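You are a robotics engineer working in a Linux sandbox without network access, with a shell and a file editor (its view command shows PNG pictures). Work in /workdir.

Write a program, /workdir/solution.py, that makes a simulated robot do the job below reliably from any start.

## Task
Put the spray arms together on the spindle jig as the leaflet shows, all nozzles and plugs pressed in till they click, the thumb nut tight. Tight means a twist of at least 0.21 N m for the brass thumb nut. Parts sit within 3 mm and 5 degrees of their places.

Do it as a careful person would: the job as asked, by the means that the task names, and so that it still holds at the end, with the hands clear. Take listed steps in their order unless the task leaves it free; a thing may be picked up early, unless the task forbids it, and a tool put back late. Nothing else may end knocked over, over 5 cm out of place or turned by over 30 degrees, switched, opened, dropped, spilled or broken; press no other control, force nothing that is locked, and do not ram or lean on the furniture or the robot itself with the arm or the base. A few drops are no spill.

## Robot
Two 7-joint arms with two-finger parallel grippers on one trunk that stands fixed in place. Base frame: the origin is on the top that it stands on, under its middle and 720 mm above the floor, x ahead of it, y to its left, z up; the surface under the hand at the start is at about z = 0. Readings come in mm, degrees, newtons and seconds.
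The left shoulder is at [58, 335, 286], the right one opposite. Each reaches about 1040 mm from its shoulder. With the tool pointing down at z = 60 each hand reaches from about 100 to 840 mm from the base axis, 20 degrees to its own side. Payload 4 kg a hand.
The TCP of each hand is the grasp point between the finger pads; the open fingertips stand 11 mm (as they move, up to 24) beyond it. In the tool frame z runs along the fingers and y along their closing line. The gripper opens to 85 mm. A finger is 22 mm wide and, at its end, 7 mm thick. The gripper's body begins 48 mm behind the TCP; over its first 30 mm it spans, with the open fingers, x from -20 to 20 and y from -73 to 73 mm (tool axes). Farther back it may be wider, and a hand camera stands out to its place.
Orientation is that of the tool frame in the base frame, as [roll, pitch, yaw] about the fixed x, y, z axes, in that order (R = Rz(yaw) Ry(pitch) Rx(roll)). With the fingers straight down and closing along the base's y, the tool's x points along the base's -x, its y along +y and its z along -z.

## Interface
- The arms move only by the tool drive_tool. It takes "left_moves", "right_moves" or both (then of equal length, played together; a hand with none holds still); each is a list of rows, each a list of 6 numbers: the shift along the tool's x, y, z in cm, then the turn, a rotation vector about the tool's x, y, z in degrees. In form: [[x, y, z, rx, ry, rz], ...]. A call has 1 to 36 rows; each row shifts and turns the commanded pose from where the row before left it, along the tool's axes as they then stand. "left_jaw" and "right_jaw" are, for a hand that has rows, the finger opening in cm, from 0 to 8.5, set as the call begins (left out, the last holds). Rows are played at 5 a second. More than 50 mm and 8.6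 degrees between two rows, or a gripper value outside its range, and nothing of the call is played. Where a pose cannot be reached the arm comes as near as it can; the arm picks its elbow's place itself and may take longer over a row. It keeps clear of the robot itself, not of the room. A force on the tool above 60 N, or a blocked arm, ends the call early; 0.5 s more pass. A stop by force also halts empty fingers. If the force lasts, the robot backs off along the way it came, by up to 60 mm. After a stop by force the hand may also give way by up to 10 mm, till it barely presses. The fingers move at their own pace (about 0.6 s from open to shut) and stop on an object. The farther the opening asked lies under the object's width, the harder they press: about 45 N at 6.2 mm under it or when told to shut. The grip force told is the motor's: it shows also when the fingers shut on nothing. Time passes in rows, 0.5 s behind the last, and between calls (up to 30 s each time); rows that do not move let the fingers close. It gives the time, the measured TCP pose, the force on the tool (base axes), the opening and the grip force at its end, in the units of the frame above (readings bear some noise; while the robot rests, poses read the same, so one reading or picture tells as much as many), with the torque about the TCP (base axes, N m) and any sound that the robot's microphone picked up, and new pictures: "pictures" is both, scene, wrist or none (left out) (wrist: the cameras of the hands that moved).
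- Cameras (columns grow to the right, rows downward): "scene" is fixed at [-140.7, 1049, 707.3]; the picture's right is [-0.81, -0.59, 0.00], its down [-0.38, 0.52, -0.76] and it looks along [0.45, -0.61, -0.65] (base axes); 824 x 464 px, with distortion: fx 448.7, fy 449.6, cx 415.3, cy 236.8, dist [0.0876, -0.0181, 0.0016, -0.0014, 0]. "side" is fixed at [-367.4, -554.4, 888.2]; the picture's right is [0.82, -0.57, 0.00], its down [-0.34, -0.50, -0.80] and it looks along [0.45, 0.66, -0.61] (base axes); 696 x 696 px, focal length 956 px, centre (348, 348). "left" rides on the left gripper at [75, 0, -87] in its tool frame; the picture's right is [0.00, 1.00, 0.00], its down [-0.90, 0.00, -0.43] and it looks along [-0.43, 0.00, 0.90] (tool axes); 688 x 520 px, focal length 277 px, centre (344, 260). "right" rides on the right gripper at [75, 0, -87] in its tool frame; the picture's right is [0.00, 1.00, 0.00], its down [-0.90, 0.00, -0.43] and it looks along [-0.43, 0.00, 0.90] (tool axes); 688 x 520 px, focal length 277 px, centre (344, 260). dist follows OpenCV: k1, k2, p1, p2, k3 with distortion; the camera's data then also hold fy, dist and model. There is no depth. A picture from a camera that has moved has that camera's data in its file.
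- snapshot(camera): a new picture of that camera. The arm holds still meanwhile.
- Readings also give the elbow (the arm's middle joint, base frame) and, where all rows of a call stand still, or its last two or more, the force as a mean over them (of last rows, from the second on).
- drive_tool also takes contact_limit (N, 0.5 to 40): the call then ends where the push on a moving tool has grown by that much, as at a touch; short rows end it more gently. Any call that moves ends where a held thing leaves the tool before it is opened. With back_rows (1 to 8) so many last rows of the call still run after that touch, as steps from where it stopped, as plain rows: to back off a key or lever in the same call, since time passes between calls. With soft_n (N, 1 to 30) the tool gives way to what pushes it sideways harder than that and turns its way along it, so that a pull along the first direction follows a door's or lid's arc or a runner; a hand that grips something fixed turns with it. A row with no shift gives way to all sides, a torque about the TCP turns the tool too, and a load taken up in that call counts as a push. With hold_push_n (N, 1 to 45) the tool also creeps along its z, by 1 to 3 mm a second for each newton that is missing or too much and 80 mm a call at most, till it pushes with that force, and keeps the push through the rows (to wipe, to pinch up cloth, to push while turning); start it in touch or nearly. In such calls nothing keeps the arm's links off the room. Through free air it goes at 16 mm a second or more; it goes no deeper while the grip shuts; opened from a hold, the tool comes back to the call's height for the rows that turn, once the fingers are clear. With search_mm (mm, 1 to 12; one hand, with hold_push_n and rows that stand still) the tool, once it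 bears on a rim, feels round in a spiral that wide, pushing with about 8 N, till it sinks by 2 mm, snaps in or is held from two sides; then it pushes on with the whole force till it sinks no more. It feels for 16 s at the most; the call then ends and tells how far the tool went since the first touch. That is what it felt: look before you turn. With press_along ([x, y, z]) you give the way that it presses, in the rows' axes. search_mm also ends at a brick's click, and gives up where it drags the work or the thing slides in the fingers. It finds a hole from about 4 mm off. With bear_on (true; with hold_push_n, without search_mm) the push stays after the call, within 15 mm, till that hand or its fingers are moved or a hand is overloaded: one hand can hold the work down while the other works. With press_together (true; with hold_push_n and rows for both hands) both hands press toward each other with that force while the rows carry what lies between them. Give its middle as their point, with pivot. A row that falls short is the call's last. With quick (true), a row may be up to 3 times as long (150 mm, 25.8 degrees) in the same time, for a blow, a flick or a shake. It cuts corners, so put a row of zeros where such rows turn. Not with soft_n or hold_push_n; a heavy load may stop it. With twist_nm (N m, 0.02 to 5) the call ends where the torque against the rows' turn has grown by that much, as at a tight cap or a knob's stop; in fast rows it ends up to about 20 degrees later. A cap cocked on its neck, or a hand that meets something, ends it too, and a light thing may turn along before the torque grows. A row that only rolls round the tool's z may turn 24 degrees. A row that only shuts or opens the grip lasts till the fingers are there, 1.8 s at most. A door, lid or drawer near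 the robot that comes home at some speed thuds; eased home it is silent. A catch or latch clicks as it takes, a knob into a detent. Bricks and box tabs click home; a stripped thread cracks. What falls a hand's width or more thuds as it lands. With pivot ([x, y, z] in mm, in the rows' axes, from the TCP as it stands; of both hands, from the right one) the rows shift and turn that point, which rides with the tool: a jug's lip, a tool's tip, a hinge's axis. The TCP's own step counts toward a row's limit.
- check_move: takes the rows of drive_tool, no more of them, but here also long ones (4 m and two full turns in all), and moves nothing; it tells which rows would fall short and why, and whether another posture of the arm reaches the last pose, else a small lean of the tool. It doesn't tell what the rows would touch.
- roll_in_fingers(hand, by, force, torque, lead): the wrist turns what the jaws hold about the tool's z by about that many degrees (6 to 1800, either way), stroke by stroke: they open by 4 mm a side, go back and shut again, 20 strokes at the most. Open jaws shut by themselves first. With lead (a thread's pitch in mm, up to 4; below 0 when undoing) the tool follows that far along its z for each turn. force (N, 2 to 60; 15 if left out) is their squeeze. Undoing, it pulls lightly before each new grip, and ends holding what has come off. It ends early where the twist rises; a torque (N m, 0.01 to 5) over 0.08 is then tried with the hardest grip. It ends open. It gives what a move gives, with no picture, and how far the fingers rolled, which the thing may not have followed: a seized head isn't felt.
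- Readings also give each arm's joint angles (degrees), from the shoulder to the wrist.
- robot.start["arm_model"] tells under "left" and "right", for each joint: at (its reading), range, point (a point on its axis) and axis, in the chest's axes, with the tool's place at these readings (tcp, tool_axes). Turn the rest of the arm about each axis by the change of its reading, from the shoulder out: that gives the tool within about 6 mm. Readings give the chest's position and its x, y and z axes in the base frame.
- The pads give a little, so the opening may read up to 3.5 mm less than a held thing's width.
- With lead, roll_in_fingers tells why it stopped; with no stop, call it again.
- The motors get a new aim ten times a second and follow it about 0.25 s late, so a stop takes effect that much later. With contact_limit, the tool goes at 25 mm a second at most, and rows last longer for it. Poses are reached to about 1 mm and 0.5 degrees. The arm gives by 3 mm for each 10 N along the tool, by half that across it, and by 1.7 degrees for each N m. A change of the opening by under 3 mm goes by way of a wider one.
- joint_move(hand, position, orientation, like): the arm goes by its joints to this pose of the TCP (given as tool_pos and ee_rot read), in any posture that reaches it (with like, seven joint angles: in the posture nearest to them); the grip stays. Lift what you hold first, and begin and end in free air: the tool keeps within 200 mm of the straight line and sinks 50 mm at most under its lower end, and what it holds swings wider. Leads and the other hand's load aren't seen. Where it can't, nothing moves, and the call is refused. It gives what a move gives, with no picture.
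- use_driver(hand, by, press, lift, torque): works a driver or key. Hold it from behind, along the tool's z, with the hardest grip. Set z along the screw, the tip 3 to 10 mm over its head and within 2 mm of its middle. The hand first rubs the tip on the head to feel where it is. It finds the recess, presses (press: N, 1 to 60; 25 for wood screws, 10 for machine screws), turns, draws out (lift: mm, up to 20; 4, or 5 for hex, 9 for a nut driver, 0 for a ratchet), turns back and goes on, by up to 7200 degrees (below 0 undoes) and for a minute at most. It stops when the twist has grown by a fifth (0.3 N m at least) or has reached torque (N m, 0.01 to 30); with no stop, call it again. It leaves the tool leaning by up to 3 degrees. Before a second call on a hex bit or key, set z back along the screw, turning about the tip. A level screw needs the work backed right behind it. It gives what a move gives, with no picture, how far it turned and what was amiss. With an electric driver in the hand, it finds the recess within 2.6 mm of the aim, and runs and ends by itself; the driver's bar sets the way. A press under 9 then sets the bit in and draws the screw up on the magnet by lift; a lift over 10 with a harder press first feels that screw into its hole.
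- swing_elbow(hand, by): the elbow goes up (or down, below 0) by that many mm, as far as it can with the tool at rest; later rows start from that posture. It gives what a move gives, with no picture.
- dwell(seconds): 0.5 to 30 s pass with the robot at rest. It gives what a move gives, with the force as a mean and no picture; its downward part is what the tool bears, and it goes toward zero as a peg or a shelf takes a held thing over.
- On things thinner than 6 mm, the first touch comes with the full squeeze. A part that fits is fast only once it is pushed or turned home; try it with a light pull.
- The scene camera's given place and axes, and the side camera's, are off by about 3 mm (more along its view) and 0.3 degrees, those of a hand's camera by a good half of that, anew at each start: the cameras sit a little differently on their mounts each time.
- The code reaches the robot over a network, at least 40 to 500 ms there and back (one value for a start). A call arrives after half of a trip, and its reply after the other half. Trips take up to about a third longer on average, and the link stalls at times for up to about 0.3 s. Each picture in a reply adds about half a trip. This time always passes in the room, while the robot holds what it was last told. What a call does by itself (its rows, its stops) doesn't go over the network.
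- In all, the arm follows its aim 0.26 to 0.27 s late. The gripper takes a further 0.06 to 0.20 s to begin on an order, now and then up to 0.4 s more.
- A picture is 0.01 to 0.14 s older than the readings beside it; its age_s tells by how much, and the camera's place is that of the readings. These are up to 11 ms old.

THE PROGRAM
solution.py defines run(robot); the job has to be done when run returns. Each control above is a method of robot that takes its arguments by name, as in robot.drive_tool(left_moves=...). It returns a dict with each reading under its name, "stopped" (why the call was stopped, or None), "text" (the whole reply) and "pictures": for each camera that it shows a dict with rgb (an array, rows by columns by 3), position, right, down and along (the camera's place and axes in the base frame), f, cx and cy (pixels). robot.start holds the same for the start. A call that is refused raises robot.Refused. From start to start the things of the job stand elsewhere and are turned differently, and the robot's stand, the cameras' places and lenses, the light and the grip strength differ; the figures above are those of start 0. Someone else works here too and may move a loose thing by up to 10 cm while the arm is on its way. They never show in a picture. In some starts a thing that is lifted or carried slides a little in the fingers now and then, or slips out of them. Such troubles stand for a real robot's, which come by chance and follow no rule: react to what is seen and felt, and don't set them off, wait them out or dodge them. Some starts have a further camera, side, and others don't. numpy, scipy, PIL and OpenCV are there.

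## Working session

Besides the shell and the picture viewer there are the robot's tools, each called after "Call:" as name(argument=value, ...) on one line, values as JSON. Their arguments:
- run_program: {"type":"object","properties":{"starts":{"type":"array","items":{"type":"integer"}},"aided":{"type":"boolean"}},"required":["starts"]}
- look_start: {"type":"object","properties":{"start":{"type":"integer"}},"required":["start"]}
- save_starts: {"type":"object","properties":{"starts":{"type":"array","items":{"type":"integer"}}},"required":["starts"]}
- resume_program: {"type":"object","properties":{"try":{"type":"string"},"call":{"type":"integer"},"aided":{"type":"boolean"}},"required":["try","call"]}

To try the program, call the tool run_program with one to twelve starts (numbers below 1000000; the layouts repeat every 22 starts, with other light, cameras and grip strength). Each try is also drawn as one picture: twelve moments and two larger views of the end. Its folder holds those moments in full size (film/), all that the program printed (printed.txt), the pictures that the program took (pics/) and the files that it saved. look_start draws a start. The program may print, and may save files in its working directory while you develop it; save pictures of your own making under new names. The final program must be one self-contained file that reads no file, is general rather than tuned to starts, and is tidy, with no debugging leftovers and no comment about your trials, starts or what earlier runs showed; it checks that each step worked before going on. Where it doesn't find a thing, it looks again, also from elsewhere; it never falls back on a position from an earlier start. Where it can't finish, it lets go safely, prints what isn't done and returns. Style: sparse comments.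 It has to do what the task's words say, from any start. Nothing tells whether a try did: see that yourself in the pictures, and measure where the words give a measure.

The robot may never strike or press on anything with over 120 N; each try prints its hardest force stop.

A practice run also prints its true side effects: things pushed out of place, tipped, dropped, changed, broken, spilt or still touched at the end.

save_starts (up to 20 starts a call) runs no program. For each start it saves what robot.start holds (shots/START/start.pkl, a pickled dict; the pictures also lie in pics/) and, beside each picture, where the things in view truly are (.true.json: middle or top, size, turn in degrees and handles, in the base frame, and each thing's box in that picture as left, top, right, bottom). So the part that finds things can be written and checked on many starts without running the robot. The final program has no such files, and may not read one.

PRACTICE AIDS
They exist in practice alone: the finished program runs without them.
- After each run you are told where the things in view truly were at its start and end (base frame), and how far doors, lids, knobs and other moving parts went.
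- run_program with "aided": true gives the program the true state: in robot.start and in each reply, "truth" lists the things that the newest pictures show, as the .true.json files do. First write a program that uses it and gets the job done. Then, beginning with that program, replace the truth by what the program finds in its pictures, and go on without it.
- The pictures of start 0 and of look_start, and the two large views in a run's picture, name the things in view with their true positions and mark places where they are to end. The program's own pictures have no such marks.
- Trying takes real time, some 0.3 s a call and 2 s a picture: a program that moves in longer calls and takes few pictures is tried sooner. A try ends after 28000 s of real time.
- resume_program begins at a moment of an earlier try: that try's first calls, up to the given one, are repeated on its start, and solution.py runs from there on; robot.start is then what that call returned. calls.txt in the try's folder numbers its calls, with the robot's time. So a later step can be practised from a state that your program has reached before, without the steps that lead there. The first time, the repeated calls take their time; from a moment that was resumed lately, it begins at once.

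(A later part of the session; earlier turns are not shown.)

```bash
cd /workdir; cat src/d_plan.py src/e_hand.py
```

```text
# ---------------------------------------------------------------- reach and clearance

UPPER_ARM, FOREARM, HAND_LENGTH = 420.8, 314.3, 309.5
SHOULDER = {"left": np.array([60.0, 330.0, 286.0]), "right": np.array([60.0, -330.0, 286.0])}
JOINT_LOW = np.array([-165, -2, -1, 16, -150, 12, -155])
JOINT_HIGH = np.array([165, 110, 1, 142, 150, 112, 155])
LEAST_LEAN = 12  # with the upper arm more upright than this, a swing lets the elbow wander


def all_tool_axes(poses):
    """Tool axes for poses given as x, y, z, yaw, tilt, roll."""
    return Rotation.from_euler("ZYX", poses[..., 3:] * [1, -1, 1], degrees=True).as_matrix() * [-1, 1, -1]


def angles_of(axes):
    return Rotation.from_matrix(axes * [-1, 1, -1]).as_euler("ZYX", degrees=True) * [1, -1, 1]


def raised(poses, height):
    return poses + [0, 0, height, 0, 0, 0]


def drawn_back(poses, distance):
    return poses - distance * all_tool_axes(poses)[..., 2] @ np.eye(3, 6)


def from_column(points):
    return norm(points[..., :2] - SHOULDER["left"][:2])


def backed(poses, height):
    """Raised; next to the arm's column and at a tall or leaning part also drawn back along the fingers."""
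    share = np.clip((140 - from_column(poses)) / 30, (poses[..., 2] > 135) | (np.abs(poses[..., 5]) > 20), 1)[..., None]
    return raised(poses, height) + share * (drawn_back(poses, height) - poses) * [1, 1, 0, 0, 0, 0]


def postures(side, poses):
    """Elbow-up joint angles (signs of the left arm), elbows and wrists."""
    axes = all_tool_axes(poses)
    wrist = poses[:, :3] - HAND_LENGTH * axes[:, :, 2]
    w = wrist - SHOULDER[side]
    cosine = (norm(w) ** 2 - UPPER_ARM ** 2 - FOREARM ** 2) / (2 * UPPER_ARM * FOREARM)
    bend = np.arccos(np.clip(cosine, -1, 1))
    swing = np.arctan2(w[:, 1], w[:, 0])
    lean = np.arctan2(norm(w[:, :2]), w[:, 2]) - np.arctan2(FOREARM * np.sin(bend), UPPER_ARM + FOREARM * np.cos(bend))
    forearm = Rotation.from_euler("ZY", np.c_[swing, lean + bend]).as_matrix()
    m = forearm.transpose(0, 2, 1) @ axes * [-1, -1, 1]
    joints = np.degrees(np.c_[-swing, lean, 0 * lean, bend, np.arctan2(m[:, 1, 2], m[:, 0, 2]),
                              np.arccos(np.clip(m[:, 2, 2], -1, 1)), np.arctan2(m[:, 2, 1], -m[:, 2, 0])])
    upper = np.c_[np.sin(lean) * np.cos(swing), np.sin(lean) * np.sin(swing), np.cos(lean)]
    return joints, SHOULDER[side] + UPPER_ARM * upper, wrist


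def joint_room(joints):
    return np.minimum(joints - JOINT_LOW, JOINT_HIGH - joints)[:, [0, 1, 3, 4, 5, 6]].min(1)


def finger_reach(gap):
    """How far the fingertips stand beyond the TCP."""
    return np.sqrt(57.1 ** 2 - (gap / 2 - 4.9) ** 2) - 32.8


def hand_balls(gap):
    """Balls (x, y, z, radius) that cover the hand, in the tool frame."""
    g, tip = gap / 2, finger_reach(gap)
    balls = [(0, 0, z, r) for z, r in ((-125, 50), (-165, 48), (-210, 50), (-260, 54))]
    balls += [(82, 0, -97, 27), (55, 0, -112, 17), (-44, 0, -92, 24), (-44, 0, -110, 24)]
    balls += [(58, y, -151, 32) for y in (-28, 0, 28)]
    balls += [(x, y, z, 12) for x in (-8, 8) for y in (-12, 0, 12) for z in (-60, -76, -92)]
    balls += [(x, 0, -50, 2) for x in (-17, 17)]
    for s in (-1, 1):
        balls += [(x, s * y, tip - z, 0) for x in (-11, 0, 11) for y in (g, g + 8.5) for z in (0, 8, 17, 27)]
        knuckle, link, elbow = np.array([(g + 13, tip - 42), (g + 24, tip - 50), (52 + 0.25 * g, -66 - 0.4 * g)])
        for t, x in itertools.product((0, 0.3, 0.65, 1), (-7, 7)):
            y, z = knuckle + t * (elbow - knuckle)
            balls.append((x, s * y, z, 11 + 3 * t))
        balls += [(0, s * y, z, 12) for y, z in np.linspace(link, elbow, 4)[:3]] + [(0, s * 35, -85, 22)]
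    return np.array(balls, float)


def block(centre, half, axes=np.eye(3), rounding=0.0):
    return np.r_[centre, half, axes.ravel(), rounding]


def post(place, radius, low, high):
    return block(at_height(place, (low + high) / 2), (radius, radius, (high - low) / 2), rounding=radius)


def rod(a, b, radius):
    along = (b - a) / norm(b - a)
    axes = Rotation.align_vectors([along], [UP])[0].as_matrix()
    return block((a + b) / 2, (radius, radius, norm(b - a) / 2 + 0.6 * radius), axes, radius)


def block_top(b):
    return b[2] + np.abs(b[12:15]) @ b[3:6]


def distances(points, blocks):
    """Signed distance from each point to the nearest of the blocks."""
    nearest = np.full(points.shape[:-1], 500.0)
    low, high = points.reshape(-1, 3).min(0), points.reshape(-1, 3).max(0)
    for b in blocks:
        if norm(b[:3] - np.clip(b[:3], low, high)) - norm(b[3:6]) > 100:
            continue
        q = np.abs((points - b[:3]) @ b[6:15].reshape(3, 3)) - b[3:6]
        qx, qy, qz = q[..., 0] + b[15], q[..., 1] + b[15], q[..., 2]
        flat = np.hypot(np.maximum(qx, 0), np.maximum(qy, 0)) + np.minimum(np.maximum(qx, qy), 0) - b[15]
        d = np.hypot(np.maximum(flat, 0), np.maximum(qz, 0)) + np.minimum(np.maximum(flat, qz), 0)
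        nearest = np.minimum(nearest, d)
    return nearest


# The arms' columns, the zone that the arm keeps free round the left one, and the camera pole.
ROBOT_FIXTURES = [
    post(SHOULDER["left"], 50, 0, 340), post(SHOULDER["right"], 52, 0, 340),
    post((63.6, 335), 50, 17, 115), post((63.6, 335), 53, 25, 115), post((63.6, 335), 55.5, 34, 115),
    post((0, 0), 54, 0, 62), post((0, 0), 34, 0, 90), block((-20, 0, 96), (99, 31, 13), rounding=8),
    post((-90, 0), 40, 70, 124), rod(np.array([-5.0, 0, 110]), np.array([-260.0, 0, 800]), 24),
]


def clearance(side, poses, balls, blocks):
    """Least distance of the hand, its load and the arm from the blocks, for each pose."""
    points = poses[:, None, :3] + balls[:, :3] @ all_tool_axes(poses).transpose(0, 2, 1)
    hand = (distances(points, blocks) - balls[:, 3]).min(1)
    _, elbow, wrist = postures(side, poses)
    links = np.stack([wrist + t * (elbow - wrist) for t in (0, 0.25, 0.5, 0.75, 1)]
                     + [(2 * elbow + SHOULDER[side]) / 3], 1)
    tall = [b for b in blocks if block_top(b) > 150]
    return np.minimum(hand, distances(links, tall).min(1) - 65)


def to_polar(side, pose):
    """Bearing and radius about the shoulder, height, yaw clear of the last joint's stop, tilt, roll."""
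    offset = pose[:3] - SHOULDER[side]
    bearing = heading(offset)
    twist = postures(side, pose[None])[0][0, 6]
    return np.r_[bearing, norm(offset[:2]), pose[2], wrap(pose[3] - bearing + 180 + twist) - twist, pose[4:]]


def from_polar(side, rows):
    bearing = np.radians(rows[:, 0])
    x, y = SHOULDER[side][:2, None] + rows[:, 1] * [np.cos(bearing), np.sin(bearing)]
    return np.c_[x, y, rows[:, 2], rows[:, 0] + rows[:, 3] + 180, rows[:, 4:]]


def polar_path(side, corners, pace=1.0):
    """Poses along the corners, spaced to fit the rows of one drive."""
    legs = [np.linspace(a, b, 25)[1:] for a, b in zip(corners, corners[1:])]
    fine = from_polar(side, np.vstack([corners[0]] + legs))
    steps = np.diff(fine, axis=0) / pace
    run = np.r_[0, np.cumsum(np.maximum(norm(steps[:, :3]) / 44, norm(steps[:, 3:]) / 7.8) + 1e-9)]
    marks = np.linspace(0, run[-1], max(2, int(np.ceil(run[-1])) + 1))
    return np.array([np.interp(marks, run, column) for column in fine.T]).T


def plain_ways(side, a, b):
    """Ways round the shoulder, straight or by a higher and wider arc, the shortest first."""
    def via(row, other, height, radius, share):
        corner = row + share * (other - row)
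        corner[1:3] = radius or row[1], max(row[2], height)
        return corner

    options = [[a, b]]
    for choice in itertools.product((110, 150, 190, 240, 320, 400), (None, 420, 320), (0, 0.2)):
        early, late = via(a, b, *choice), via(b, a, *choice)
        options += [[a, early, late, b], [a, early, b], [a, late, b]]
    return sorted((polar_path(side, corners) for corners in options), key=len)


def winding_way(side, a, b, spare, least):
    """Grow a tree of clear legs from each end till the two meet, then leave out the needless corners."""
    scale, chance = np.array([4, 1, 1, 1.5, 3, 6]), np.random.default_rng(0)

    def advance(row, aim):
        leg = np.linspace(row, aim, int(norm((aim - row) * scale) / 12) + 2)
        clear = int(np.cumprod(spare(from_polar(side, leg[1:])) > least).sum())
        return aim if clear == len(leg) - 1 else leg[int(0.7 * clear)]

    def grow(tree, aim):
        branch = tree[norm((np.array([branch[-1] for branch in tree]) - aim) * scale).argmin()]
        tree.append(branch + [advance(branch[-1], aim)])
        return tree[-1][-1]

    trees = [[[a]], [[b]]]
    for number in range(1000):
        own, other = trees[number % 2], trees[1 - number % 2]
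        aim = own[chance.integers(len(own))][-1] + chance.normal((0, 15, 20, 0, 0, 0), chance.choice((20, 60, 150))) / scale
        tip = grow(own, aim)
        if grow(other, tip) is tip:
            corners, kept = trees[0][-1] + trees[1][-1][::-1], [a]
            while corners:
                k = next((k for k in range(len(corners) - 1, 0, -1) if advance(kept[-1], corners[k]) is corners[k]), 0)
                kept, corners = kept + [corners[k]], corners[k + 1:]
            return np.vstack([from_polar(side, a[None])] + [polar_path(side, leg, 0.45)[1:] for leg in zip(kept, kept[1:])])
    return None


def find_path(side, start, goal, balls, blocks):
    """A clear way between two poses, or None. Near its ends it may be as tight as they are."""
    ends = np.array([start, goal])
    end_clear, end_joints = clearance(side, ends, balls, blocks) - 1, postures(side, ends)[0]
    end_room = min(joint_room(end_joints).min() - 1.5, 0)

    def spare(poses):
        joints = postures(side, poses)[0]
        lean = (end_joints[:, 1] + 0.3 * np.abs(joints[:, :1] - end_joints[:, 0])).min(1).clip(max=LEAST_LEAN) - 4
        smooth = np.abs(np.diff(joints, axis=0, prepend=joints[:1])).max(1) < 20
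        wanted = np.minimum(14, (end_clear + 0.1 * norm(poses[:, None, :3] - ends[:, :3])).min(1))
        least = np.minimum(wanted / 2, wanted)
        share = (clearance(side, poses, balls, blocks) - least) / np.maximum(least, 1)
        return np.where((joint_room(joints) >= end_room) & (joints[:, 1] > lean) & smooth, share, -1)

    a, b = to_polar(side, start), to_polar(side, goal)
    best, most = None, 0.4
    for number, path in enumerate(plain_ways(side, a, b)):
        margin = spare(ndimage.zoom(path, (2 - 1 / len(path), 1), order=1)).min()
        if margin > most:
            best, most = path, margin
        if most > 1 - number / 200:
            break
    for least in (0.8, 0):
        if best is None:
            best = winding_way(side, a, b, spare, least)
    return best


def thing_blocks(thing):
    kind, axes = thing.kind, thing.where[:3, :3]
    if kind.length:
        return [block(thing.middle, (a[0], b[1], kind.height / 2), axes) for a, b in zip(kind.edge, kind.edge[1:] or kind.edge)]
    return [block(thing.middle, (kind.width / 2, kind.width / 2, kind.height / 2), axes, kind.width / 2)]


def thing_balls(thing):
    kind = thing.kind
    xs = np.linspace(-1, 1, 21) * (kind.length / 2 - 10) if kind.length else [0]
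    centres = placed(thing.where, box(xs, (0,), (kind.height / 2,)))
    return np.c_[centres, np.full(len(centres), 16)]


def spanned(where, xs, ys, zs, rounding=0.0):
    low, high = np.array([xs, ys, zs], float).T
    return block(placed(where, (low + high) / 2), (high - low) / 2, where[:3, :3], rounding)


def jig_blocks(jig):
    cradles = [spanned(jig @ frame(0 * UP, about_z(angle)), (span - 6, span + 6), (-half, half), (0, top + 1))
               for angle, (span, half, top) in CRADLES.items()]
    return cradles + [spanned(jig, (-135, 135), (-157, 157), (0, PLATE_TOP), 125),
                      post(jig[:2, 3], 6, 0, SPINDLE_TOP), post(jig[:2, 3], 17, 0, COLLAR_TOP)]


def room_blocks(station):
    """What is built round the jig's station: table, wall, rack, utensil board and leaflet stand."""
    spans = [((-2000, 2000), (-2000, 2000), (-200, 0)), ((360, 500), (-2000, 2000), (0, 50)),
             ((378, 900), (-2000, 2000), (0, 2000)), ((-160, 500), (570, 1200), (0, 2000)),
             ((-158, 192), (-900, -422), (0, 22)), ((-140, 175), (-900, -450), (0, 60)), ((250, 360), (-212, 212), (0, 150))]
    leaflet = block(placed(station, np.array([272.0, 0, 112])), (40, 213, 157), station[:3, :3] @ about_y(29.4))
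    return [spanned(station, *span) for span in spans] + [leaflet]


def screens(station, jig):
    """The tall bodies that hide parts of the table, in convex pieces."""
    heights = np.linspace(0, 1, 16)
    leaflet = [placed(station, box((160 + 150 * t, 358), (-213, 0, 213), (268 * t,))) for t in heights]
    column = [circle(48, 345 * t, SHOULDER["left"]) for t in heights]
    pole = [circle(24, 100 + 500 * t, (-190 * t, 0)) for t in heights]
    pieces = [np.r_[a, b] for layers in (leaflet, column, pole) for a, b in zip(layers, layers[1:])]
    pieces += [placed(jig, solid) for solid in JIG.solids[2:]]
    return pieces + [np.r_[circle(51, 0), circle(51, 50)], box((-125, 76), (-29, 29), (86, 108))]


# ---------------------------------------------------------------- moving a hand

STILL = [0.0] * 6
HIGH_UP = np.array([400, 300, 380, -90, -10.0, 0])


class Trouble(Exception):
    """A step did not work out."""


class Refusal(Trouble):
    """The robot did not take a call."""


class Hand:
    def __init__(self, robot, side):
        self.robot, self.side = robot, side
        self.mount, self.sounds, self.load = np.zeros(6), "", None
        self.read(robot.start)

    def read(self, reply):
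        self.point = np.array(reply[f"{self.side}_tool_pos"], float)
        self.axes = Rotation.from_euler("xyz", reply[f"{self.side}_ee_rot"], degrees=True).as_matrix()
        self.force = np.array(reply[f"{self.side}_ft_force"], float)
        self.elbow = np.array(reply[f"{self.side}_elbow"], float)
        self.joints = np.array(reply[f"{self.side}_joint angles"], float)
        self.gap, self.stopped = reply[f"{self.side}_finger_gap"], reply.get("stopped")
        self.sounds += str(reply.get("heard", ""))
        self.pose = np.r_[self.point, angles_of(self.axes)]

    @property
    def where(self):
        return frame(self.point, self.axes)

    def call(self, control, **options):
        try:
            reply = getattr(self.robot, control)(**options)
        except self.robot.Refused as refusal:
            raise Refusal(f"the robot refused a move ({refusal})") from refusal
        self.read(reply)
        log_reply(self, control, options, reply)  #DBG
        if self.load and self.gap < self.load.least:
            raise Trouble(f"the {self.load.kind.name} slipped out of the fingers")
        return reply

    def drive(self, rows, gap=None, **options):
        if gap is not None:
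            options[f"{self.side}_jaw"] = float(gap) / 10
        return self.call("drive_tool", **{f"{self.side}_moves": rows}, **options)

    def follow(self, poses, **options):
        points, axes = np.r_[[self.point], poses[:, :3]], np.r_[[self.axes], all_tool_axes(poses)]
        rows = [np.r_[axes[k].T @ (points[k + 1] - points[k]) / 10, turn_of(axes[k].T @ axes[k + 1])].tolist()
                for k in range(len(poses))]
        for start in range(0, len(rows), 36):
            self.drive(rows[start:start + 36], **options)
            if self.stopped:
                break

    def move(self, pose, step=25, **options):
        """Straight to the pose, in rows of step mm."""
        change = pose - self.pose
        change[3] = wrap(change[3])
        count = int(max(norm(change[:3]) / step, norm(change[3:]) / 7)) + 1
        self.follow(self.pose + np.outer(np.arange(1, count + 1) / count, change), **options)

    def close_in(self, pose, tolerance=1.0, **options):
        for _ in range(3):
            self.move(pose, **options)
            if self.stopped or np.abs(pose[:3] - self.point).max() < tolerance:
                break

    def set_gap(self, gap):
        self.drive([STILL] * 2, max(gap, 0))

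    def balls(self, gap=None):
        """The hand and what it holds."""
        balls = hand_balls(max(self.gap, gap or 0))
        return np.r_[balls, thing_balls(self.load)] if self.load else balls

    def blocks(self):
        wrist = self.point - HAND_LENGTH * self.axes[:, 2]
        return [rod(SHOULDER[self.side], self.elbow, 55), rod(self.elbow, wrist, 55),
                rod(wrist, self.point - 40 * self.axes[:, 2], 95)]

    @property
    def wrist_flipped(self):
        return self.joints[5] < 0

    def take_posture(self, steps):
        """Go by the joints to the posture that the planning expects for this pose."""
        joints = postures(self.side, self.pose[None])[0][0]
        angles = Rotation.from_matrix(self.axes).as_euler("xyz", degrees=True)
        place = {"position": self.point.tolist(), "orientation": angles.tolist()}
        with suppress(Refusal):
            for left in range(steps, 0, -1):
                self.call("joint_move", hand=self.side, like=(self.joints + (joints - self.joints) / left).tolist(), **place)

    def raise_elbow(self, tolerance, blocks):
        """Bring a stray elbow back over the line from shoulder to wrist."""
        room = clearance(self.side, self.pose[None], self.balls(), blocks)[0]
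        if abs(self.joints[2]) > 45 and room > 30 and not self.wrist_flipped:
            self.take_posture(int(abs(self.joints[2]) / 30))
        elbow = postures(self.side, self.pose[None])[1][0]
        if abs(self.joints[2]) < 85 and norm(elbow - self.elbow) > tolerance:
            self.call("swing_elbow", hand=self.side, by=float(max(elbow[2] - self.elbow[2], 0) + 20))

    def go_along(self, path, blocks, gap):
        """Follow the path in stretches, minding the elbow; tells whether the hand kept to it."""
        for start, end in itertools.pairwise(np.linspace(0, len(path) - 1, len(path) // 16 + 2, dtype=int)):
            self.follow(path[start:end + 1], gap=gap)
            if self.stopped:
                raise Trouble("the hand met something on its way")
            there = norm(path[end, :3] - self.point) < 10 and norm(turn_of(all_tool_axes(path[end]).T @ self.axes)) < 3
            if self.side == "left":
                self.raise_elbow(90 if there else 30, blocks)
            if not there:
                return False
        return True

    def travel(self, goal, blocks, gap=None):
        if self.wrist_flipped and goal is not HIGH_UP:
            self.travel(HIGH_UP, blocks)
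            self.take_posture(1)
        for _ in range(4):
            path = find_path(self.side, self.pose, goal, self.balls(gap), blocks)
            if path is None:
                raise Trouble("there is no clear way for the hand")
            if self.go_along(path, blocks, gap):
                return
        raise Trouble("the hand does not get to its place")

    def load_has_shifted(self):
        """Measure anew how a long load lies between the pads, in which it may slide or swing."""
        views, load, pads = [self.look()], self.load, UP * (finger_reach(self.gap) - 5)
        swung = [self.where @ frame(pads, about_y(angle)) @ frame(-pads) @ load.where for angle in range(-48, 49, 8)]
        fits = [fit(views, load.kind, where, [2, 1, 2, 1e-3, 10, 1e-3], self.axes, (6, 4, 3, 2, 1.5)) for where in swung]
        score, where = max(((agreement(views[0], load.kind, where), where) for where in fits), key=first)
        seen = replace(load, where=np.linalg.inv(self.where) @ where)
        shifted = score > 0.5 and norm(thing_balls(seen) - thing_balls(load)).max() > 4
        log('   in hand', round(score, 2), seen.middle - load.middle, turn_of(seen.where[:3, :3] @ load.where[:3, :3].T)[1].round(1), norm(thing_balls(seen) - thing_balls(load)).max().round(1), shifted)  #DBG
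        if score < 0.25:
            raise Trouble(f"the {load.kind.name} hangs askew in the fingers")
        self.load = seen if shifted else load
        return shifted

    def look(self):
        log('  look')  #DBG
        reply = self.robot.snapshot(camera=self.side)
        self.truth = reply.get('truth')  #DBG
        return View(reply["pictures"][self.side], self.gap, self.mount)
```

```bash
cd /workdir; cat src/f_bench.py
```

```text
# ---------------------------------------------------------------- keeping track of the table

CAMERA = np.array([75.0, 0, -87])
TABLE_CORNERS = np.array([(-410, -520, 0), (355, 495, 0)], float)
SURVEY_SPOTS = [(250, 330), (110, 400), (-90, 390), (-270, 360), (-260, 150), (-250, -140), (-190, -340), (40, -320),
                (230, -320)]


class Bench:
    """What is known of the table, and the looking that keeps it so."""

    def __init__(self, hand):
        self.hand, self.station, self.jig = hand, None, None
        self.loose, self.mounted, self.parked, self.hints, self.cleared = [], [], [], [], []
        self.chance = np.random.default_rng(0)

    def blocks(self, without=None):
        if self.jig is None:
            fixed = [block((0, 0, 0), (2000, 2000, 200)), block((1100, 0, 0), (500, 2000, 2000)),
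                     block((0, 1320, 0), (2000, 500, 2000))]
        else:
            fixed = room_blocks(self.station) + jig_blocks(self.jig)
        things = [b for thing in self.loose + self.mounted if thing is not without for b in thing_blocks(thing)]
        return ROBOT_FIXTURES + self.parked + fixed + things

    def look(self):
        view = self.hand.look()
        arms = [placed(arm.where, box((x - 20, x + 20), (-arm.kind.width / 2, arm.kind.width / 2), (0, arm.kind.height)))
                for arm in self.mounted if arm.kind.length for x in np.linspace(-1, 1, 8) * (arm.kind.length / 2 - 20)]
        view.hide(screens(self.station, self.jig) + arms)
        return view

    def look_at(self, spot, distance, radius=130, unlike=()):
        """A picture of the spot's surroundings, from the side where least is in the way."""
        hand, blocks = self.hand, self.blocks()
        poses = box(range(-180, 180, 15), (-25, -12, 0, 12, 25, 37), (0,)) @ np.eye(3, 6, 3)
        axes = all_tool_axes(poses)
        cameras = spot - distance * axes @ [-0.1, 0, 1]
        poses[:, :3] = cameras - axes @ CAMERA
        area = np.r_[[spot], circle(radius / 2, 0, spot, 6), circle(radius, 0, spot, 10)] + 15 * UP
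        sights = area[:, None] + np.linspace(0.03, 0.8, 12)[:, None] * (cameras[:, None, None] - area[:, None])
        seen = (distances(sights, blocks).min(2) > 0).mean(1)
        joints = postures(hand.side, poses)[0]
        room = np.min([joint_room(joints), joints[:, 1] - LEAST_LEAN, clearance("left", poses, hand.balls(), blocks) - 20], 0)
        effort = np.abs(joints - postures(hand.side, hand.pose[None])[0]).max(1)
        rating = 100 * seen + np.minimum(room, 8) - 0.1 * effort - 0.2 * np.abs(poses[:, 4] + 5)
        rating += self.chance.uniform(0, 4, len(poses))
        for view in unlike:
            rating += 0.15 * np.minimum(norm((cameras - view.camera[:3, 3])[:, :2]), 150)
        rating[room < 0] = -np.inf
        for _ in range(3):
            if rating.max() > -np.inf:
                best = poses[rating.argmax()]
                rating[np.abs(wrap(poses[:, 3] - best[3])) < 40] -= 1000
                with suppress(Trouble):
                    hand.travel(best, blocks, gap=85)
                    break
        return self.look()

    def find_jig(self):
        """Find the jig, then measure it and the camera's mount from several sides."""
        views = []
        for x, y in ((420, 290), (420, 480), (420, 100), (250, 650)):
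            self.hand.travel(np.array([x, y, 300, -90, -10.0, 0]), self.blocks(), gap=85)
            views.append(self.hand.look())
            found = proposals(views, JIG, (100, -100), (550, 700), 1, range(-90, 90, 6), least=0.42)
            if found:
                break
        else:
            raise Trouble("the jig was not found")
        self.station = self.jig = fit(views, JIG, found[0], reaches=(6, 4, 3, 2))
        bearing = heading(self.jig[:3, 3] - SHOULDER["left"])
        for twist, tilt in ((-95, 0), (180, 25), (95, 0)):
            above = self.jig[:3, 3] + about_z(bearing) @ [20, 0, 175]
            self.hand.travel(np.r_[above, bearing + twist, tilt, 0], self.blocks())
            views.append(self.hand.look())
        self.station = self.jig = fit(views, JIG, self.jig, reaches=(4, 3, 2, 2, 1.5, 1.5), calibrate=True)
        log('jig', self.jig[:2, 3], heading(self.jig[:, 0]), self.hand.mount, np.array([agreement(v, JIG, self.jig) for v in views]))  #DBG
        if likeness(views, JIG, self.jig) < 0.5:
            raise Trouble("the jig could not be measured")
        for view in views:
            view.hide(screens(self.station, self.jig))
        return views[-3:]

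    def follow_jig(self):
        """Measure the jig anew, in case it has been pushed with all that is on it; gives the views."""
        views, centre = [], self.jig[:3, 3]
        for distance in (300, 260, 260):
            views.append(self.look_at(centre + 40 * UP, distance, unlike=views))
        yaws = heading(self.jig[:, 0]) + np.arange(-32, 33, 4)
        fits = [fit(views, JIG, where, reaches=(6, 4, 3, 2, 1.5))
                for where in [self.jig] + proposals(views, JIG, centre[:2] - 110, centre[:2] + 110, 1, yaws)]
        jig = max([self.jig] + fits, key=lambda where: likeness(views, JIG, where) + 0.05 * (where is self.jig))
        log('jig again', (fits[0] - self.jig)[:2, 3], (jig - self.jig)[:2, 3], np.array([likeness(views, JIG, w) for w in [self.jig] + fits]))  #DBG
        for thing in self.mounted:
            thing.where = jig @ np.linalg.inv(self.jig) @ thing.where
        self.jig = jig
        return views

    def missing(self):
        known = [thing.kind for thing in self.loose + self.mounted + [self.hand.load] if thing]
        return [kind for kind, count in SET.items() if known.count(kind) < count]

    def is_free(self, thing):
        return distances(thing_balls(thing)[:, :3], self.blocks()).min() > 2

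    def floor(self, point):
        """The height of what would bear a small part at this point."""
        tops = [thing.middle[2] + thing.kind.height / 2 for thing in self.loose + self.mounted
                if thing.kind.length and thing.middle[2] - thing.kind.height / 2 < point[2]
                and distances(at_height(point, thing.middle[2]), thing_blocks(thing)) < 0]
        return max(tops, default=PLATE_TOP * (norm(placed(np.linalg.inv(self.jig), point)[:2] / PLATE) < 1))

    def stances(self, view, kind, where):
        """The ways in which a small part could stand or lie on the same line of sight; upright comes first."""
        head = UP * (kind.stem + kind.height) / 2
        eye, spot = view.camera[:3, 3], placed(where, head)
        ways = [(np.eye(3), head[2])] + [(about_y(180), kind.height - head[2])] * bool(kind.stem)
        ways += [(about_z(yaw) @ about_y(90), kind.width / 2) for yaw in range(0, 360, 30)]
        for axes, height in ways:
            yield frame(spot + (eye - spot) * (self.floor(spot) + height - spot[2]) / (eye - spot)[2] - axes @ head, axes)

    def measure(self, views, kind, where, reach=3):
        near = showing(views, kind, where)
        where = fit(near, kind, where, reaches=(reach, 3, 2, 1.5))
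        return likeness(near, kind, where), Thing(kind, where)

    def reconsider(self, views, score, thing):
        """Try the other stances on an arm, and on a small part that does not match well as it is."""
        near, options = showing(views, thing.kind, thing.where), [(score, thing)]
        if thing.kind in ARMS and thing.stance:
            return right_face(near, thing)
        if near and score < 0.75 and not thing.kind.length:
            others = [self.measure(near, thing.kind, where, 4) for where in self.stances(near[0], thing.kind, thing.where)]
            options += [(value - 0.04 * (other.stance < 1), other) for value, other in others]
        return max(options, key=first)

    def candidates(self, views, kind, low, high):
        if kind.length:
            return proposals(views, kind, low, high, 4, range(0, 180, 3))
        places = [next(self.stances(near[0], kind, where)) for where in proposals(views, kind, low, high, 80)
                  if (near := showing(views, kind, where))]
        holes = [placed(tray.where, line.mean(0)) for tray in self.loose if tray.kind in TRAYS for line in tray.kind.lines[1:]]
        places += [frame(hole - kind.stem * UP) for hole in holes if kind in HOLES]
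        return places + [frame(spot) for arm in self.mounted if arm.kind.length
                         for spot in placed(arm.where, box(np.arange(-0.5, 0.5, 0.02) * arm.kind.length, (-5, 5), (arm.kind.height,)))]

    def tumbled(self, views, kind, low, high):
        """Scores and places for an arm that may have come to rest on other things."""
        places = [fit(views, kind, where, np.full(6, 10)) for where in tumbled_proposals(views, kind, low, high, self.chance)]
        options = [right_face(near, Thing(kind, where)) for where in places if len(near := showing(views, kind, where)) > 1]
        return [(score - 0.1, thing) for score, thing in options]

    def recognise(self, views, low, high):
        """Add the missing things that the views show between these corners, the long ones first."""
        self.hints = []
        for long in (True, False):
            found = []
            for kind in [kind for kind in self.missing() if bool(kind.length) == long]:
                options = [self.measure(views, kind, where) for where in self.candidates(views, kind, low, high)
                           if self.is_free(Thing(kind, where)) and has_colour(showing(views, kind, where), kind, where)]
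                options = sorted(options, key=first, reverse=True)[:SET[kind] + 4]
                options = [self.reconsider(views, *option) for option in options if option[0] > 0.2]
                if kind in ARMS and max(high - low) < 500 and all(score < 0.7 for score, _ in options):
                    options += self.tumbled(views, kind, low, high)
                found += options
            for score, thing in sorted(found, key=first, reverse=True):
                if thing.kind in self.missing() and self.is_free(thing):
                    sure = score > (0.3 if thing.kind in TRAYS else 0.45)
                    (self.loose if sure else self.hints).append(thing)
                    if score > 0.3: log('found' if sure else '   spare', thing.kind.name, thing.where[:3, 3].round(1), round(score, 2), thing.stance)  #DBG

    def survey(self, views=()):
        views = list(views) + [self.look_at(placed(self.station, np.array([x, y, 0.0])), 370) for x, y in SURVEY_SPOTS]
        self.loose = []
        self.recognise(views, *placed(self.station, TABLE_CORNERS)[:, :2])

    def search_near(self, spot, views=()):
        """Look round a spot from several sides for what is missing, and for what has been knocked from its place there."""
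        spot, far = at_height(spot, 0), 100 * any(kind in ARMS for kind in self.missing())
        views = list(views) + [self.look_at(spot, 320 + far)]
        for distance in (280, 340, 390):
            views.append(self.look_at(spot, distance + far, 130 + far, views))
            for thing in [thing for thing in self.loose if norm(thing.middle - spot) < 200]:
                if len(showing(views, thing.kind, thing.where)) > 1 and self.measure(views, thing.kind, thing.where)[0] < 0.3:
                    log('   forget', thing.kind.name, thing.middle)  #DBG
                    self.loose.remove(thing)
            self.recognise(views, spot[:2] - 210, spot[:2] + 210)
            if set(self.missing()) <= set(TRAYS):
                break

    def hunt(self, kind):
        """Look over the whole table again, then closer at what resembles the kind, and round the jig."""
        self.survey()
        for spot in [thing.middle for thing in self.hints if thing.kind is kind][:2] + [self.jig[:3, 3]]:
            if all(thing.kind is not kind for thing in self.loose):
                self.search_near(spot)

    def confirm(self, target):
        """Measure a part from close by, and see that it and its neighbours are where they were.

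        One that a search then finds unmoved is cleared: it only shows badly from here.
        """
        views, gone = [self.look()], []
        for thing in self.loose:
            near = norm(thing.middle - target.middle) < 90 and showing(views, thing.kind, thing.where)
            if thing not in self.cleared and (thing is target if thing.kind.length else near):
                where = fit(views, thing.kind, thing.where, reaches=(5, 3, 2, 1.5))
                score, seen = likeness(views, thing.kind, where), Thing(thing.kind, where)
                rivals = [(score + 0.1, seen), self.reconsider(views, score, seen)]
                rivals += [self.measure(views, kind, where) for kind in (SLEEVE, LARGE_PLUG) if thing.kind.colour == "black"]
                log('   confirm' if thing is target else '   beside', thing.kind.name, (where - thing.where)[:2, 3], np.array([score] + [r[0] for r in rivals[1:]]))  #DBG
                score, seen = max(rivals, key=first)
                if score < 0.4 or seen.kind is not thing.kind or seen.where[:, 2] @ where[:, 2] < 0.95:
                    gone.append(thing)
                elif thing is target:
                    thing.where = seen.where
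        self.loose = [thing for thing in self.loose if thing not in gone]
        if gone:
            self.search_near(gone[0].middle, views)
            self.cleared += [thing for thing in self.loose for lost in gone
                             if thing.stance == lost.stance and norm(thing.middle - lost.middle) < 2.5]
            raise Trouble(f"the {gone[0].kind.name} was not where it had been seen")

    def is_seated(self, views, thing):
        where = fit(views, thing.kind, thing.where, [0.5, 0.5, 5, 1e-3, 1e-3, 1], reaches=(5, 3, 2, 1.5))
        top = replace(thing.kind, solids=[], lines=top_lines(thing.kind))
        log('   inspect', thing.kind.name, (where - thing.where)[:3, 3], round(likeness(views, thing.kind, where), 2), [round(agreement(view, top, where), 2) for view in views])  #DBG
        return (likeness(views, thing.kind, where) > 0.35 and -5 < (where - thing.where)[2, 3] < 2.5
                and max(agreement(view, top, where) for view in views) > 0.33)

    def realign(self, views, arm):
        """Measure how an arm lies within the play of its cradles."""
        square = self.jig @ frame(UP * arm.where[2, 3], about_z(90 * (arm.kind is WASH_ARM)))
        arm.where = fit(views, arm.kind, square, [0.1, 0.1, 1e-3, 1e-3, 1e-3, 0.4], reaches=(3, 2, 1.5))

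    def open_places(self, thing, stance, near):
        """Places on the table with room round them for a part in that stance, well apart and the best first.

        An arm is set on its edge at a lean, from which it falls on its underside.
        """
        kind, blocks = thing.kind, [b for b in self.blocks(thing) if block_top(b) > 1]
        spots = placed(self.station, box(np.arange(-300, 280, 20), np.arange(-360, 420, 20), (0,)))
        yaws, xs = (range(0, 180, 15), np.linspace(-0.47, 0.47, 11) * kind.length) if kind.length and stance else ([0], [0])
        rooms = distances(spots[:, None, None] + [box(xs, (0,), (12,)) @ about_z(yaw).T for yaw in yaws], blocks).min(2)
        rating = np.minimum(rooms.max(1), 55) + 0.4 * np.minimum(from_column(spots), 330) - 0.05 * norm(spots - near)
        chosen, places = [], []
        for k in np.argsort(-rating):
            if rooms[k].max() > 28 and len(chosen) < 16 and all(norm(spots[k] - spot) > 60 for spot in chosen):
                chosen.append(spots[k])
                sides = heading(spots[k] - SHOULDER["left"]) + np.array(both_ways((120, 90, 60, 160)))
                places += [frame(spots[k], about_z(yaw)) for yaw in ([yaws[rooms[k].argmax()]] if stance else sides)]
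        lie = frame(0 * UP, turn([50, 0, 0]) if stance == ON_EDGE else about_y(90 - 90 * stance)) @ frame(-UP * kind.height / 2)
        lowest = placed(lie, np.vstack(kind.solids or [kind.lines[0], kind.underside[0]]))[:, 2].min()
        return [place @ frame(-UP * lowest) @ lie for place in places]
```

```bash
cd /workdir; sed -n 1,290p src/g_job.py
```

```text
# ---------------------------------------------------------------- choosing a grip

HOVER, OPENING, AT_EASE, PAD, FETCHING = 45, 11, 7, 11, 4.5
FINGERTIPS = {BUSH: 1.5, WASH_ARM: 3, SLEEVE: 13, RINSE_ARM: 3, THRUST_RING: 1.5, NUT: 4.5}
TILTS = (0, 10, -10, 20, -20, 30, -30, 40, -40, 46, -50, -60)


def hold(kind, tilt=0, offset=0, along=0, fingertips=None):
    """An upright part between the pads: offset toward their lower corner, and an arm shifted along itself."""
    axes = tool_axes(0, tilt).T
    up = axes[:, 2]
    width = 2 * np.interp(abs(along) - PAD, *np.transpose(kind.edge[::-1])) if kind.length else kind.width
    height = (fingertips or FINGERTIPS.get(kind, kind.stem + 2)) + (PAD - offset) * abs(up[0]) - 5 * up[2]
    return Load(kind, frame([offset * np.sign(tilt), 0, finger_reach(width) - 5] - axes @ [along, 0, height], axes), width)


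def upright_holds(kind):
    """The ways to hold a standing part, each with its handicap. The heavy wash arm swings if held off its middle."""
    for along in (0, 46, -46, 68, -68) if kind.length else (0,):
        for tilt in TILTS:
            offset = min(6, 0.24 * abs(tilt))
            handicap = 0.04 * abs(tilt) + abs(along) * (0.25 if kind is WASH_ARM else 0.09)
            yield handicap, hold(kind, tilt, offset, along)
            if abs(tilt) > 25:
                yield handicap + 1, hold(kind, tilt, offset / 3, along)


def low_holds(kind, stance):
    """Holds with the very ends of the fingers, to fetch a standing part from a corner."""
    head = (kind.height + stance * kind.stem) / 2
    for tilt in TILTS:
        offset = PAD - (head - 5) / max(abs(np.sin(np.radians(tilt))), 0.1)
        yield 0.04 * abs(tilt), hold(kind, tilt, np.clip(offset, -5, 6), fingertips=1.5)


def flipped(load):
    return replace(load, where=load.turned([180, 0, 0]))


def lying_hold(kind, tilt, ahead, corner):
    """A lying part, its top pointing ahead (1) or back (-1), with the pads' lower corner that far from its foot."""
    axes, part = tool_axes(0, tilt).T, about_y(90 * ahead)
    tip = [PAD * np.sign(tilt), 0, finger_reach(kind.width)]
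    return Load(kind, frame(tip + axes @ (min(kind.width / 2 - 1.4, 8) * UP - corner * part[:, 2]), axes @ part), kind.width)


def skewed_hold(kind, tilt, skew, shift):
    """A lying part taken at any angle to its axis, and shifted along the pads."""
    axes, part = tool_axes(0, tilt).T, about_z(skew) @ about_y(90)
    across = np.vstack(kind.solids) @ part[1]
    middle = np.array([(kind.stem + kind.height) / 2 * part[0, 2], (across.min() + across.max()) / 2, 0])
    tip = [PAD * np.sign(tilt), 0, finger_reach(np.ptp(across))]
    aim = [np.sign(tilt) * (45 - abs(tilt)) / 5 + shift, 0, kind.width / 2 - 1.5]
    return Load(kind, frame(tip + axes @ (aim - middle), axes @ part), np.ptp(across))


def turning_holds(kind, stance):
    """Holds in which a fallen part can be set down a quarter turn nearer to upright."""
    for handicap, tilt in ((0, -50), (0.3, 40), (0.6, 32), (0.6, -60), (1, -45)):
        lean, span = np.sign(tilt), 2 * PAD * np.cos(np.radians(tilt))
        if kind.length:
            yield handicap, flipped(hold(kind, tilt, 4)) if stance else hold(kind, tilt, 4)
        elif stance:
            yield span / 10, lying_hold(kind, tilt, lean, kind.height - 2 - span)
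        else:
            yield handicap, lying_hold(kind, tilt, -lean, span + 2)


def fetching_holds(kind, stance):
    """Holds that only serve to bring a part into the open as it is."""
    if stance == ON_EDGE:
        return [(handicap, Load(kind, load.turned([roll, 0, 0]), kind.height))
                for handicap, load in upright_holds(kind) for roll in (90, -90)]
    if stance:
        ways = list(upright_holds(kind)) if stance == 1 or kind.length else []
        ways += [] if kind.length else list(low_holds(kind, stance))
        return [(handicap, load if stance == 1 else flipped(load)) for handicap, load in ways]
    choices = itertools.product((0, 15, -15, 30, -30, 44, -45), range(0, 360, 30), (0, 4, -4))
    return [(0.01 * abs(tilt) + abs(np.sin(np.radians(2 * skew))) + abs(wrap(skew, 180)) / 90 + abs(shift) / 5,
             skewed_hold(kind, tilt, skew, shift)) for tilt, skew, shift in choices if not kind.length]


def holds(kind, stance, askew=False):
    """The ways to hold a part: handicap, load, and the stance in which it then goes to an open place (None: to the jig)."""
    ways = [(handicap + FETCHING, load, stance) for handicap, load in fetching_holds(kind, stance)]
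    if stance < 1 and not askew:
        ways += [(handicap, load, stance + 1) for handicap, load in turning_holds(kind, stance)]
    elif stance == 1 and not askew:
        ways += [(handicap, load, None) for handicap, load in upright_holds(kind)]
    return sorted(ways, key=first)


def poses_for(load, where):
    """Poses that have the load at that place."""
    spins = range(0, 360, 180 if load.kind.length or abs(where[2, 2]) < 0.5 else 10)
    axes = np.array([where[:3, :3] @ about_z(spin) @ load.where[:3, :3].T for spin in spins])
    axes = axes[(np.abs(axes[:, 2, 1]) < 0.1 + abs(where[2, 1])) & (axes[:, 2, 2] < -0.35)]
    return np.c_[where[:3, 3] - axes @ load.where[:3, 3], angles_of(axes)] if len(axes) else np.zeros((0, 6))


def nearest_pose(load, where, like):
    poses = poses_for(load, where)
    return poses[norm(wrap(poses - like)[:, 3:]).argmin()]


def ease(poses, width, above, lift, blocks):
    """The room that the hand has on its way to each pose; the fingertips may come close to what is below them."""
    balls = np.r_[hand_balls(width and width + OPENING), [ball for ball in hand_balls(width) if not ball[3]]]
    level = (poses[:, 2:3] + all_tool_axes(poses)[:, 2] @ balls[:, :3].T).min(1).max()
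    tall = [b for b in blocks if block_top(b) > level - 1]
    room = np.minimum(AT_EASE, clearance("left", poses, balls[balls[:, 3] > 0], blocks))
    for height in np.linspace(0, lift, 4):
        room = np.minimum(room, joint_room(postures("left", above(poses, height))[0]) * 2 + 3)
        hopeful = room > -3
        if hopeful.any():
            room[hopeful] = np.minimum(room[hopeful], clearance("left", above(poses[hopeful], height), balls, tall))
    return room


def touching(point, blocks):
    """Poses with the lowest corner of the shut fingers on the point, the roomy and upright ones first."""
    poses = box(range(0, 360, 15), (0, 15, -15, 30, -30, 45, -45, -60), (0, 15, -15, 30, -30)) @ np.eye(3, 6, 3)
    axes = all_tool_axes(poses)
    tips = np.c_[-np.sign(axes[:, 2, :2].round(2)) * [PAD - 1, 6], np.full(len(poses), finger_reach(0))]
    poses[:, :3] = point - (axes @ tips[:, :, None])[:, :, 0]
    room = ease(poses, 0, drawn_back, HOVER, blocks)
    order = np.argsort(0.05 * norm(poses[:, 4:]) - room)
    return poses[order[room[order] > 0.5]]


def way_out(thing, blocks, chance):
    """A pose on top of a cornered part, and the stroke that draws it toward the open. A lying part goes along its axis."""
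    corners = placed(thing.where, np.vstack(thing.kind.solids))
    crown = at_height(placed(thing.where, UP * (thing.kind.stem + thing.kind.height) / 2), corners[:, 2].max())
    walls, strokes = [b for b in blocks if block_top(b) > corners[:, 2].min() + 1], []
    for angle in range(0, 360, 30) if thing.stance else heading(thing.where[:, 2]) + np.array([0, 25, -25, 180, 155, 205]):
        steps = np.outer(range(5, 46, 5), about_z(angle)[:, 0])
        count = np.cumprod(distances(corners + steps[:, None], walls).min(1) > -2).sum()
        for step in steps[1:count][::-2]:
            openness = distances(crown + step + np.outer((0, 30, 70), UP), walls).clip(max=60).mean()
            strokes.append((openness + 0.2 * min(from_column(crown + step), 230) + chance.uniform(0, 6), step @ np.eye(3, 6)))
    poses = touching(crown, blocks)
    for _, stroke in sorted(strokes, key=first, reverse=True) if len(poses) else ():
        room = np.minimum(ease(poses, 0, lambda rows, share: rows + share * stroke, 1, blocks),
                          ease(poses + stroke, 0, drawn_back, HOVER, blocks))
        if room.max() > 0.5:
            return poses[np.argmax(room > room.max() / 2)], stroke
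    return None


def in_sight(poses, point, blocks):
    cameras = poses[:, :3] + all_tool_axes(poses) @ CAMERA
    sights = point + np.linspace(0.15, 0.9, 16)[:, None] * (cameras[:, None] - point)
    return distances(sights, [b for b in blocks if block_top(b) > 35]).min(1) > 6


def lift_over(kind, place):
    """How far above its place a part is clear of the spindle, the hole or the table."""
    if place[2, 3] < COLLAR_TOP - 1 or place[2, 2] < 0.9:
        return HOVER
    return 24 if kind in HOLES else SPINDLE_TOP + 14 - place[2, 3]


# ---------------------------------------------------------------- the job

STEPS = [BUSH, WASH_ARM, WASH_NOZZLE, LARGE_PLUG, SLEEVE, RINSE_ARM, RINSE_NOZZLE, SMALL_PLUG, THRUST_RING, NUT]
PARKED = np.array([390, -520, 330, -150, 0.0, 0])
NUT_START, NUT_SEAT = 110.7, 102
NUT_TRAVEL = 360 * (NUT_START - NUT_SEAT) / THREAD_PITCH


class Job:
    def __init__(self, robot):
        self.hand, self.other = Hand(robot, "left"), Hand(robot, "right")
        self.bench = Bench(self.hand)
        self.tried, self.tight = [], False

    def mounted(self, kind):
        return [thing for thing in self.bench.mounted if thing.kind is kind]

    def seats(self, kind):
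        """The free places for a part of this kind."""
        if kind in HOLES:
            arm, spans = self.mounted(HOLES[kind][0])[0], HOLES[kind][1]
            seats = [arm.where @ frame((x, 0, arm.kind.height - kind.stem)) for x in spans]
            seats = [seat for seat in seats if all(norm((seat - peg.where)[:2, 3]) > 10 for peg in self.mounted(kind))]
            return sorted(seats, key=lambda seat: from_column(seat[:3, 3]))
        height = COLLAR_TOP + sum(thing.kind.height for thing in self.bench.mounted if thing.kind not in HOLES)
        seat = self.bench.jig @ frame(UP * (NUT_START if kind is NUT else height), about_z(90 * (kind is WASH_ARM)))
        return [] if self.mounted(kind) else [seat]

    def easiest(self, load, places, without=None, taking=False):
        """The room, the pose and the place where the load is best set or taken. Blind or tried poses count for less."""
        best, blocks = (-np.inf, None, None), self.bench.blocks(without)
        for place in places:
            poses = poses_for(load, place)
            if len(poses) and best[0] < AT_EASE:
                doubts = sum(norm(wrap(poses - pose)) < 25 for pose in self.tried)
                if taking:
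                    room = ease(poses, load.width, backed, HOVER, blocks)
                    doubts += ~in_sight(backed(poses, HOVER), without.middle, blocks)
                else:
                    room = ease(poses, load.width, raised, lift_over(load.kind, place), blocks)
                room = np.where(room > 1, 1 + (room - 1) * 0.2 ** doubts, room)
                joints = postures("left", np.r_[[self.hand.pose], poses])[0]
                effort = np.abs(joints[1:] - joints[0]).max(1) - 3 * np.minimum(joint_room(joints[1:]), 25)
                k = (room - 0.002 * effort).argmax()
                best = max(best, (room[k], poses[k], place), key=first)
        return best

    def handy_places(self, thing, stance):
        """Open places for a part in that stance, if possible those from which its next step is easy."""
        places, seats = self.bench.open_places(thing, stance, thing.middle), self.seats(thing.kind)
        onward = [load for handicap, load, goal in holds(thing.kind, stance)
                  if handicap < FETCHING and (goal is not None or self.easiest(load, seats)[0] > 3)]
        return [place for place in places
                if any(self.easiest(load, [place], thing, taking=True)[0] > 5 for load in onward)] or places

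    def plan(self, things):
        """The part to take next, the way to hold it, the pose for that and where it goes; nothing if there is no room."""
        best = (-np.inf, -np.inf)
        for thing in sorted(things, key=lambda thing: (thing.stance == 1, from_column(thing.middle))):
            goals = {None: self.seats(thing.kind)}
            for handicap, load, stance in holds(thing.kind, thing.stance, thing.askew):
                if best[0] < AT_EASE - handicap:
                    room, pose, _ = self.easiest(load, [thing.levelled()], thing, taking=True)
                    if room > 0.5 and room - handicap > best[0]:
                        if stance not in goals:
                            goals[stance] = self.handy_places(thing, stance)
                        room = min(room, self.easiest(load, goals[stance], thing)[0])
                        if room > 0.5:
                            places = None if stance is None else goals[stance]
                            best = max(best, (room - handicap, room, thing, load, pose, places), key=first)
            if best[1] > 3:
                break
        if best[1] > 0: log('plan', best[2].kind.name, best[2].where[:3, 3], 'room', round(best[1], 1), best[4], 'stance', best[2].stance, 'relay' * bool(best[5]))  #DBG
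        return best[2:]

    def drag_out(self, thing):
        """Draw a cornered part along under the shut fingers, if they can reach it, and look for it anew."""
        hand, bench = self.hand, self.bench
        way = way_out(thing, bench.blocks(thing), bench.chance)
        log('drag', thing.kind.name, thing.middle, thing.stance, way)  #DBG
        if way:
            pose, stroke = way
            self.touch(pose, 6)
            start = raised(hand.pose, -1.5)
            hand.move(start)
            hand.move(start + stroke, step=4, contact_limit=15)
            hand.move(drawn_back(hand.pose, HOVER), step=8)
        bench.loose.remove(thing)
        bench.search_near(thing.middle)

    def touch(self, pose, play):
        """Bring the shut fingers down on what is expected at the pose; tells whether it was there."""
        hand = self.hand
        hand.set_gap(0)
        hand.travel(drawn_back(pose, HOVER), self.bench.blocks())
        hand.close_in(drawn_back(pose, play + 8), step=8)
        hand.move(drawn_back(pose, 3), step=2, contact_limit=2)
        if not hand.stopped:
            hand.move(raised(pose, -5), step=1, contact_limit=2)
        return bool(hand.stopped)

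    def pick(self, thing, load, pose):
        hand, bench = self.hand, self.bench
        self.tried.append(pose)
        hand.travel(backed(pose, HOVER), bench.blocks(), gap=load.width + OPENING)
        bench.confirm(thing)
        hand.move(backed(nearest_pose(load, thing.levelled(), pose), max(thing.kind.height, 20) + 2), step=10)
        bench.confirm(thing)
        pose = nearest_pose(load, thing.levelled(), pose)
        hand.move(backed(pose, 5), step=5, contact_limit=4)
        if not hand.stopped:
            hand.close_in(pose, 1.9, step=3, contact_limit=4)
        if hand.point[2] < pose[2] + 2:
            hand.set_gap(load.least - 8)
        bench.loose.remove(thing)
        if not load.least < hand.gap < load.width + (6 if thing.askew else 2):
            hand.set_gap(load.width + OPENING)
            hand.move(backed(pose, HOVER))
            raise Trouble(f"the {thing.kind.name} could not be gripped")
        foot = placed(np.linalg.inv(hand.where), thing.levelled()[:3, 3])
        log('   held', foot - load.where[:3, 3])  #DBG
        hand.load = Load(thing.kind, frame((foot[0], load.where[1, 3], foot[2]), load.where[:3, :3]), load.width)
        self.tried.pop()
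        hand.move(backed(pose, HOVER), step=12)
```

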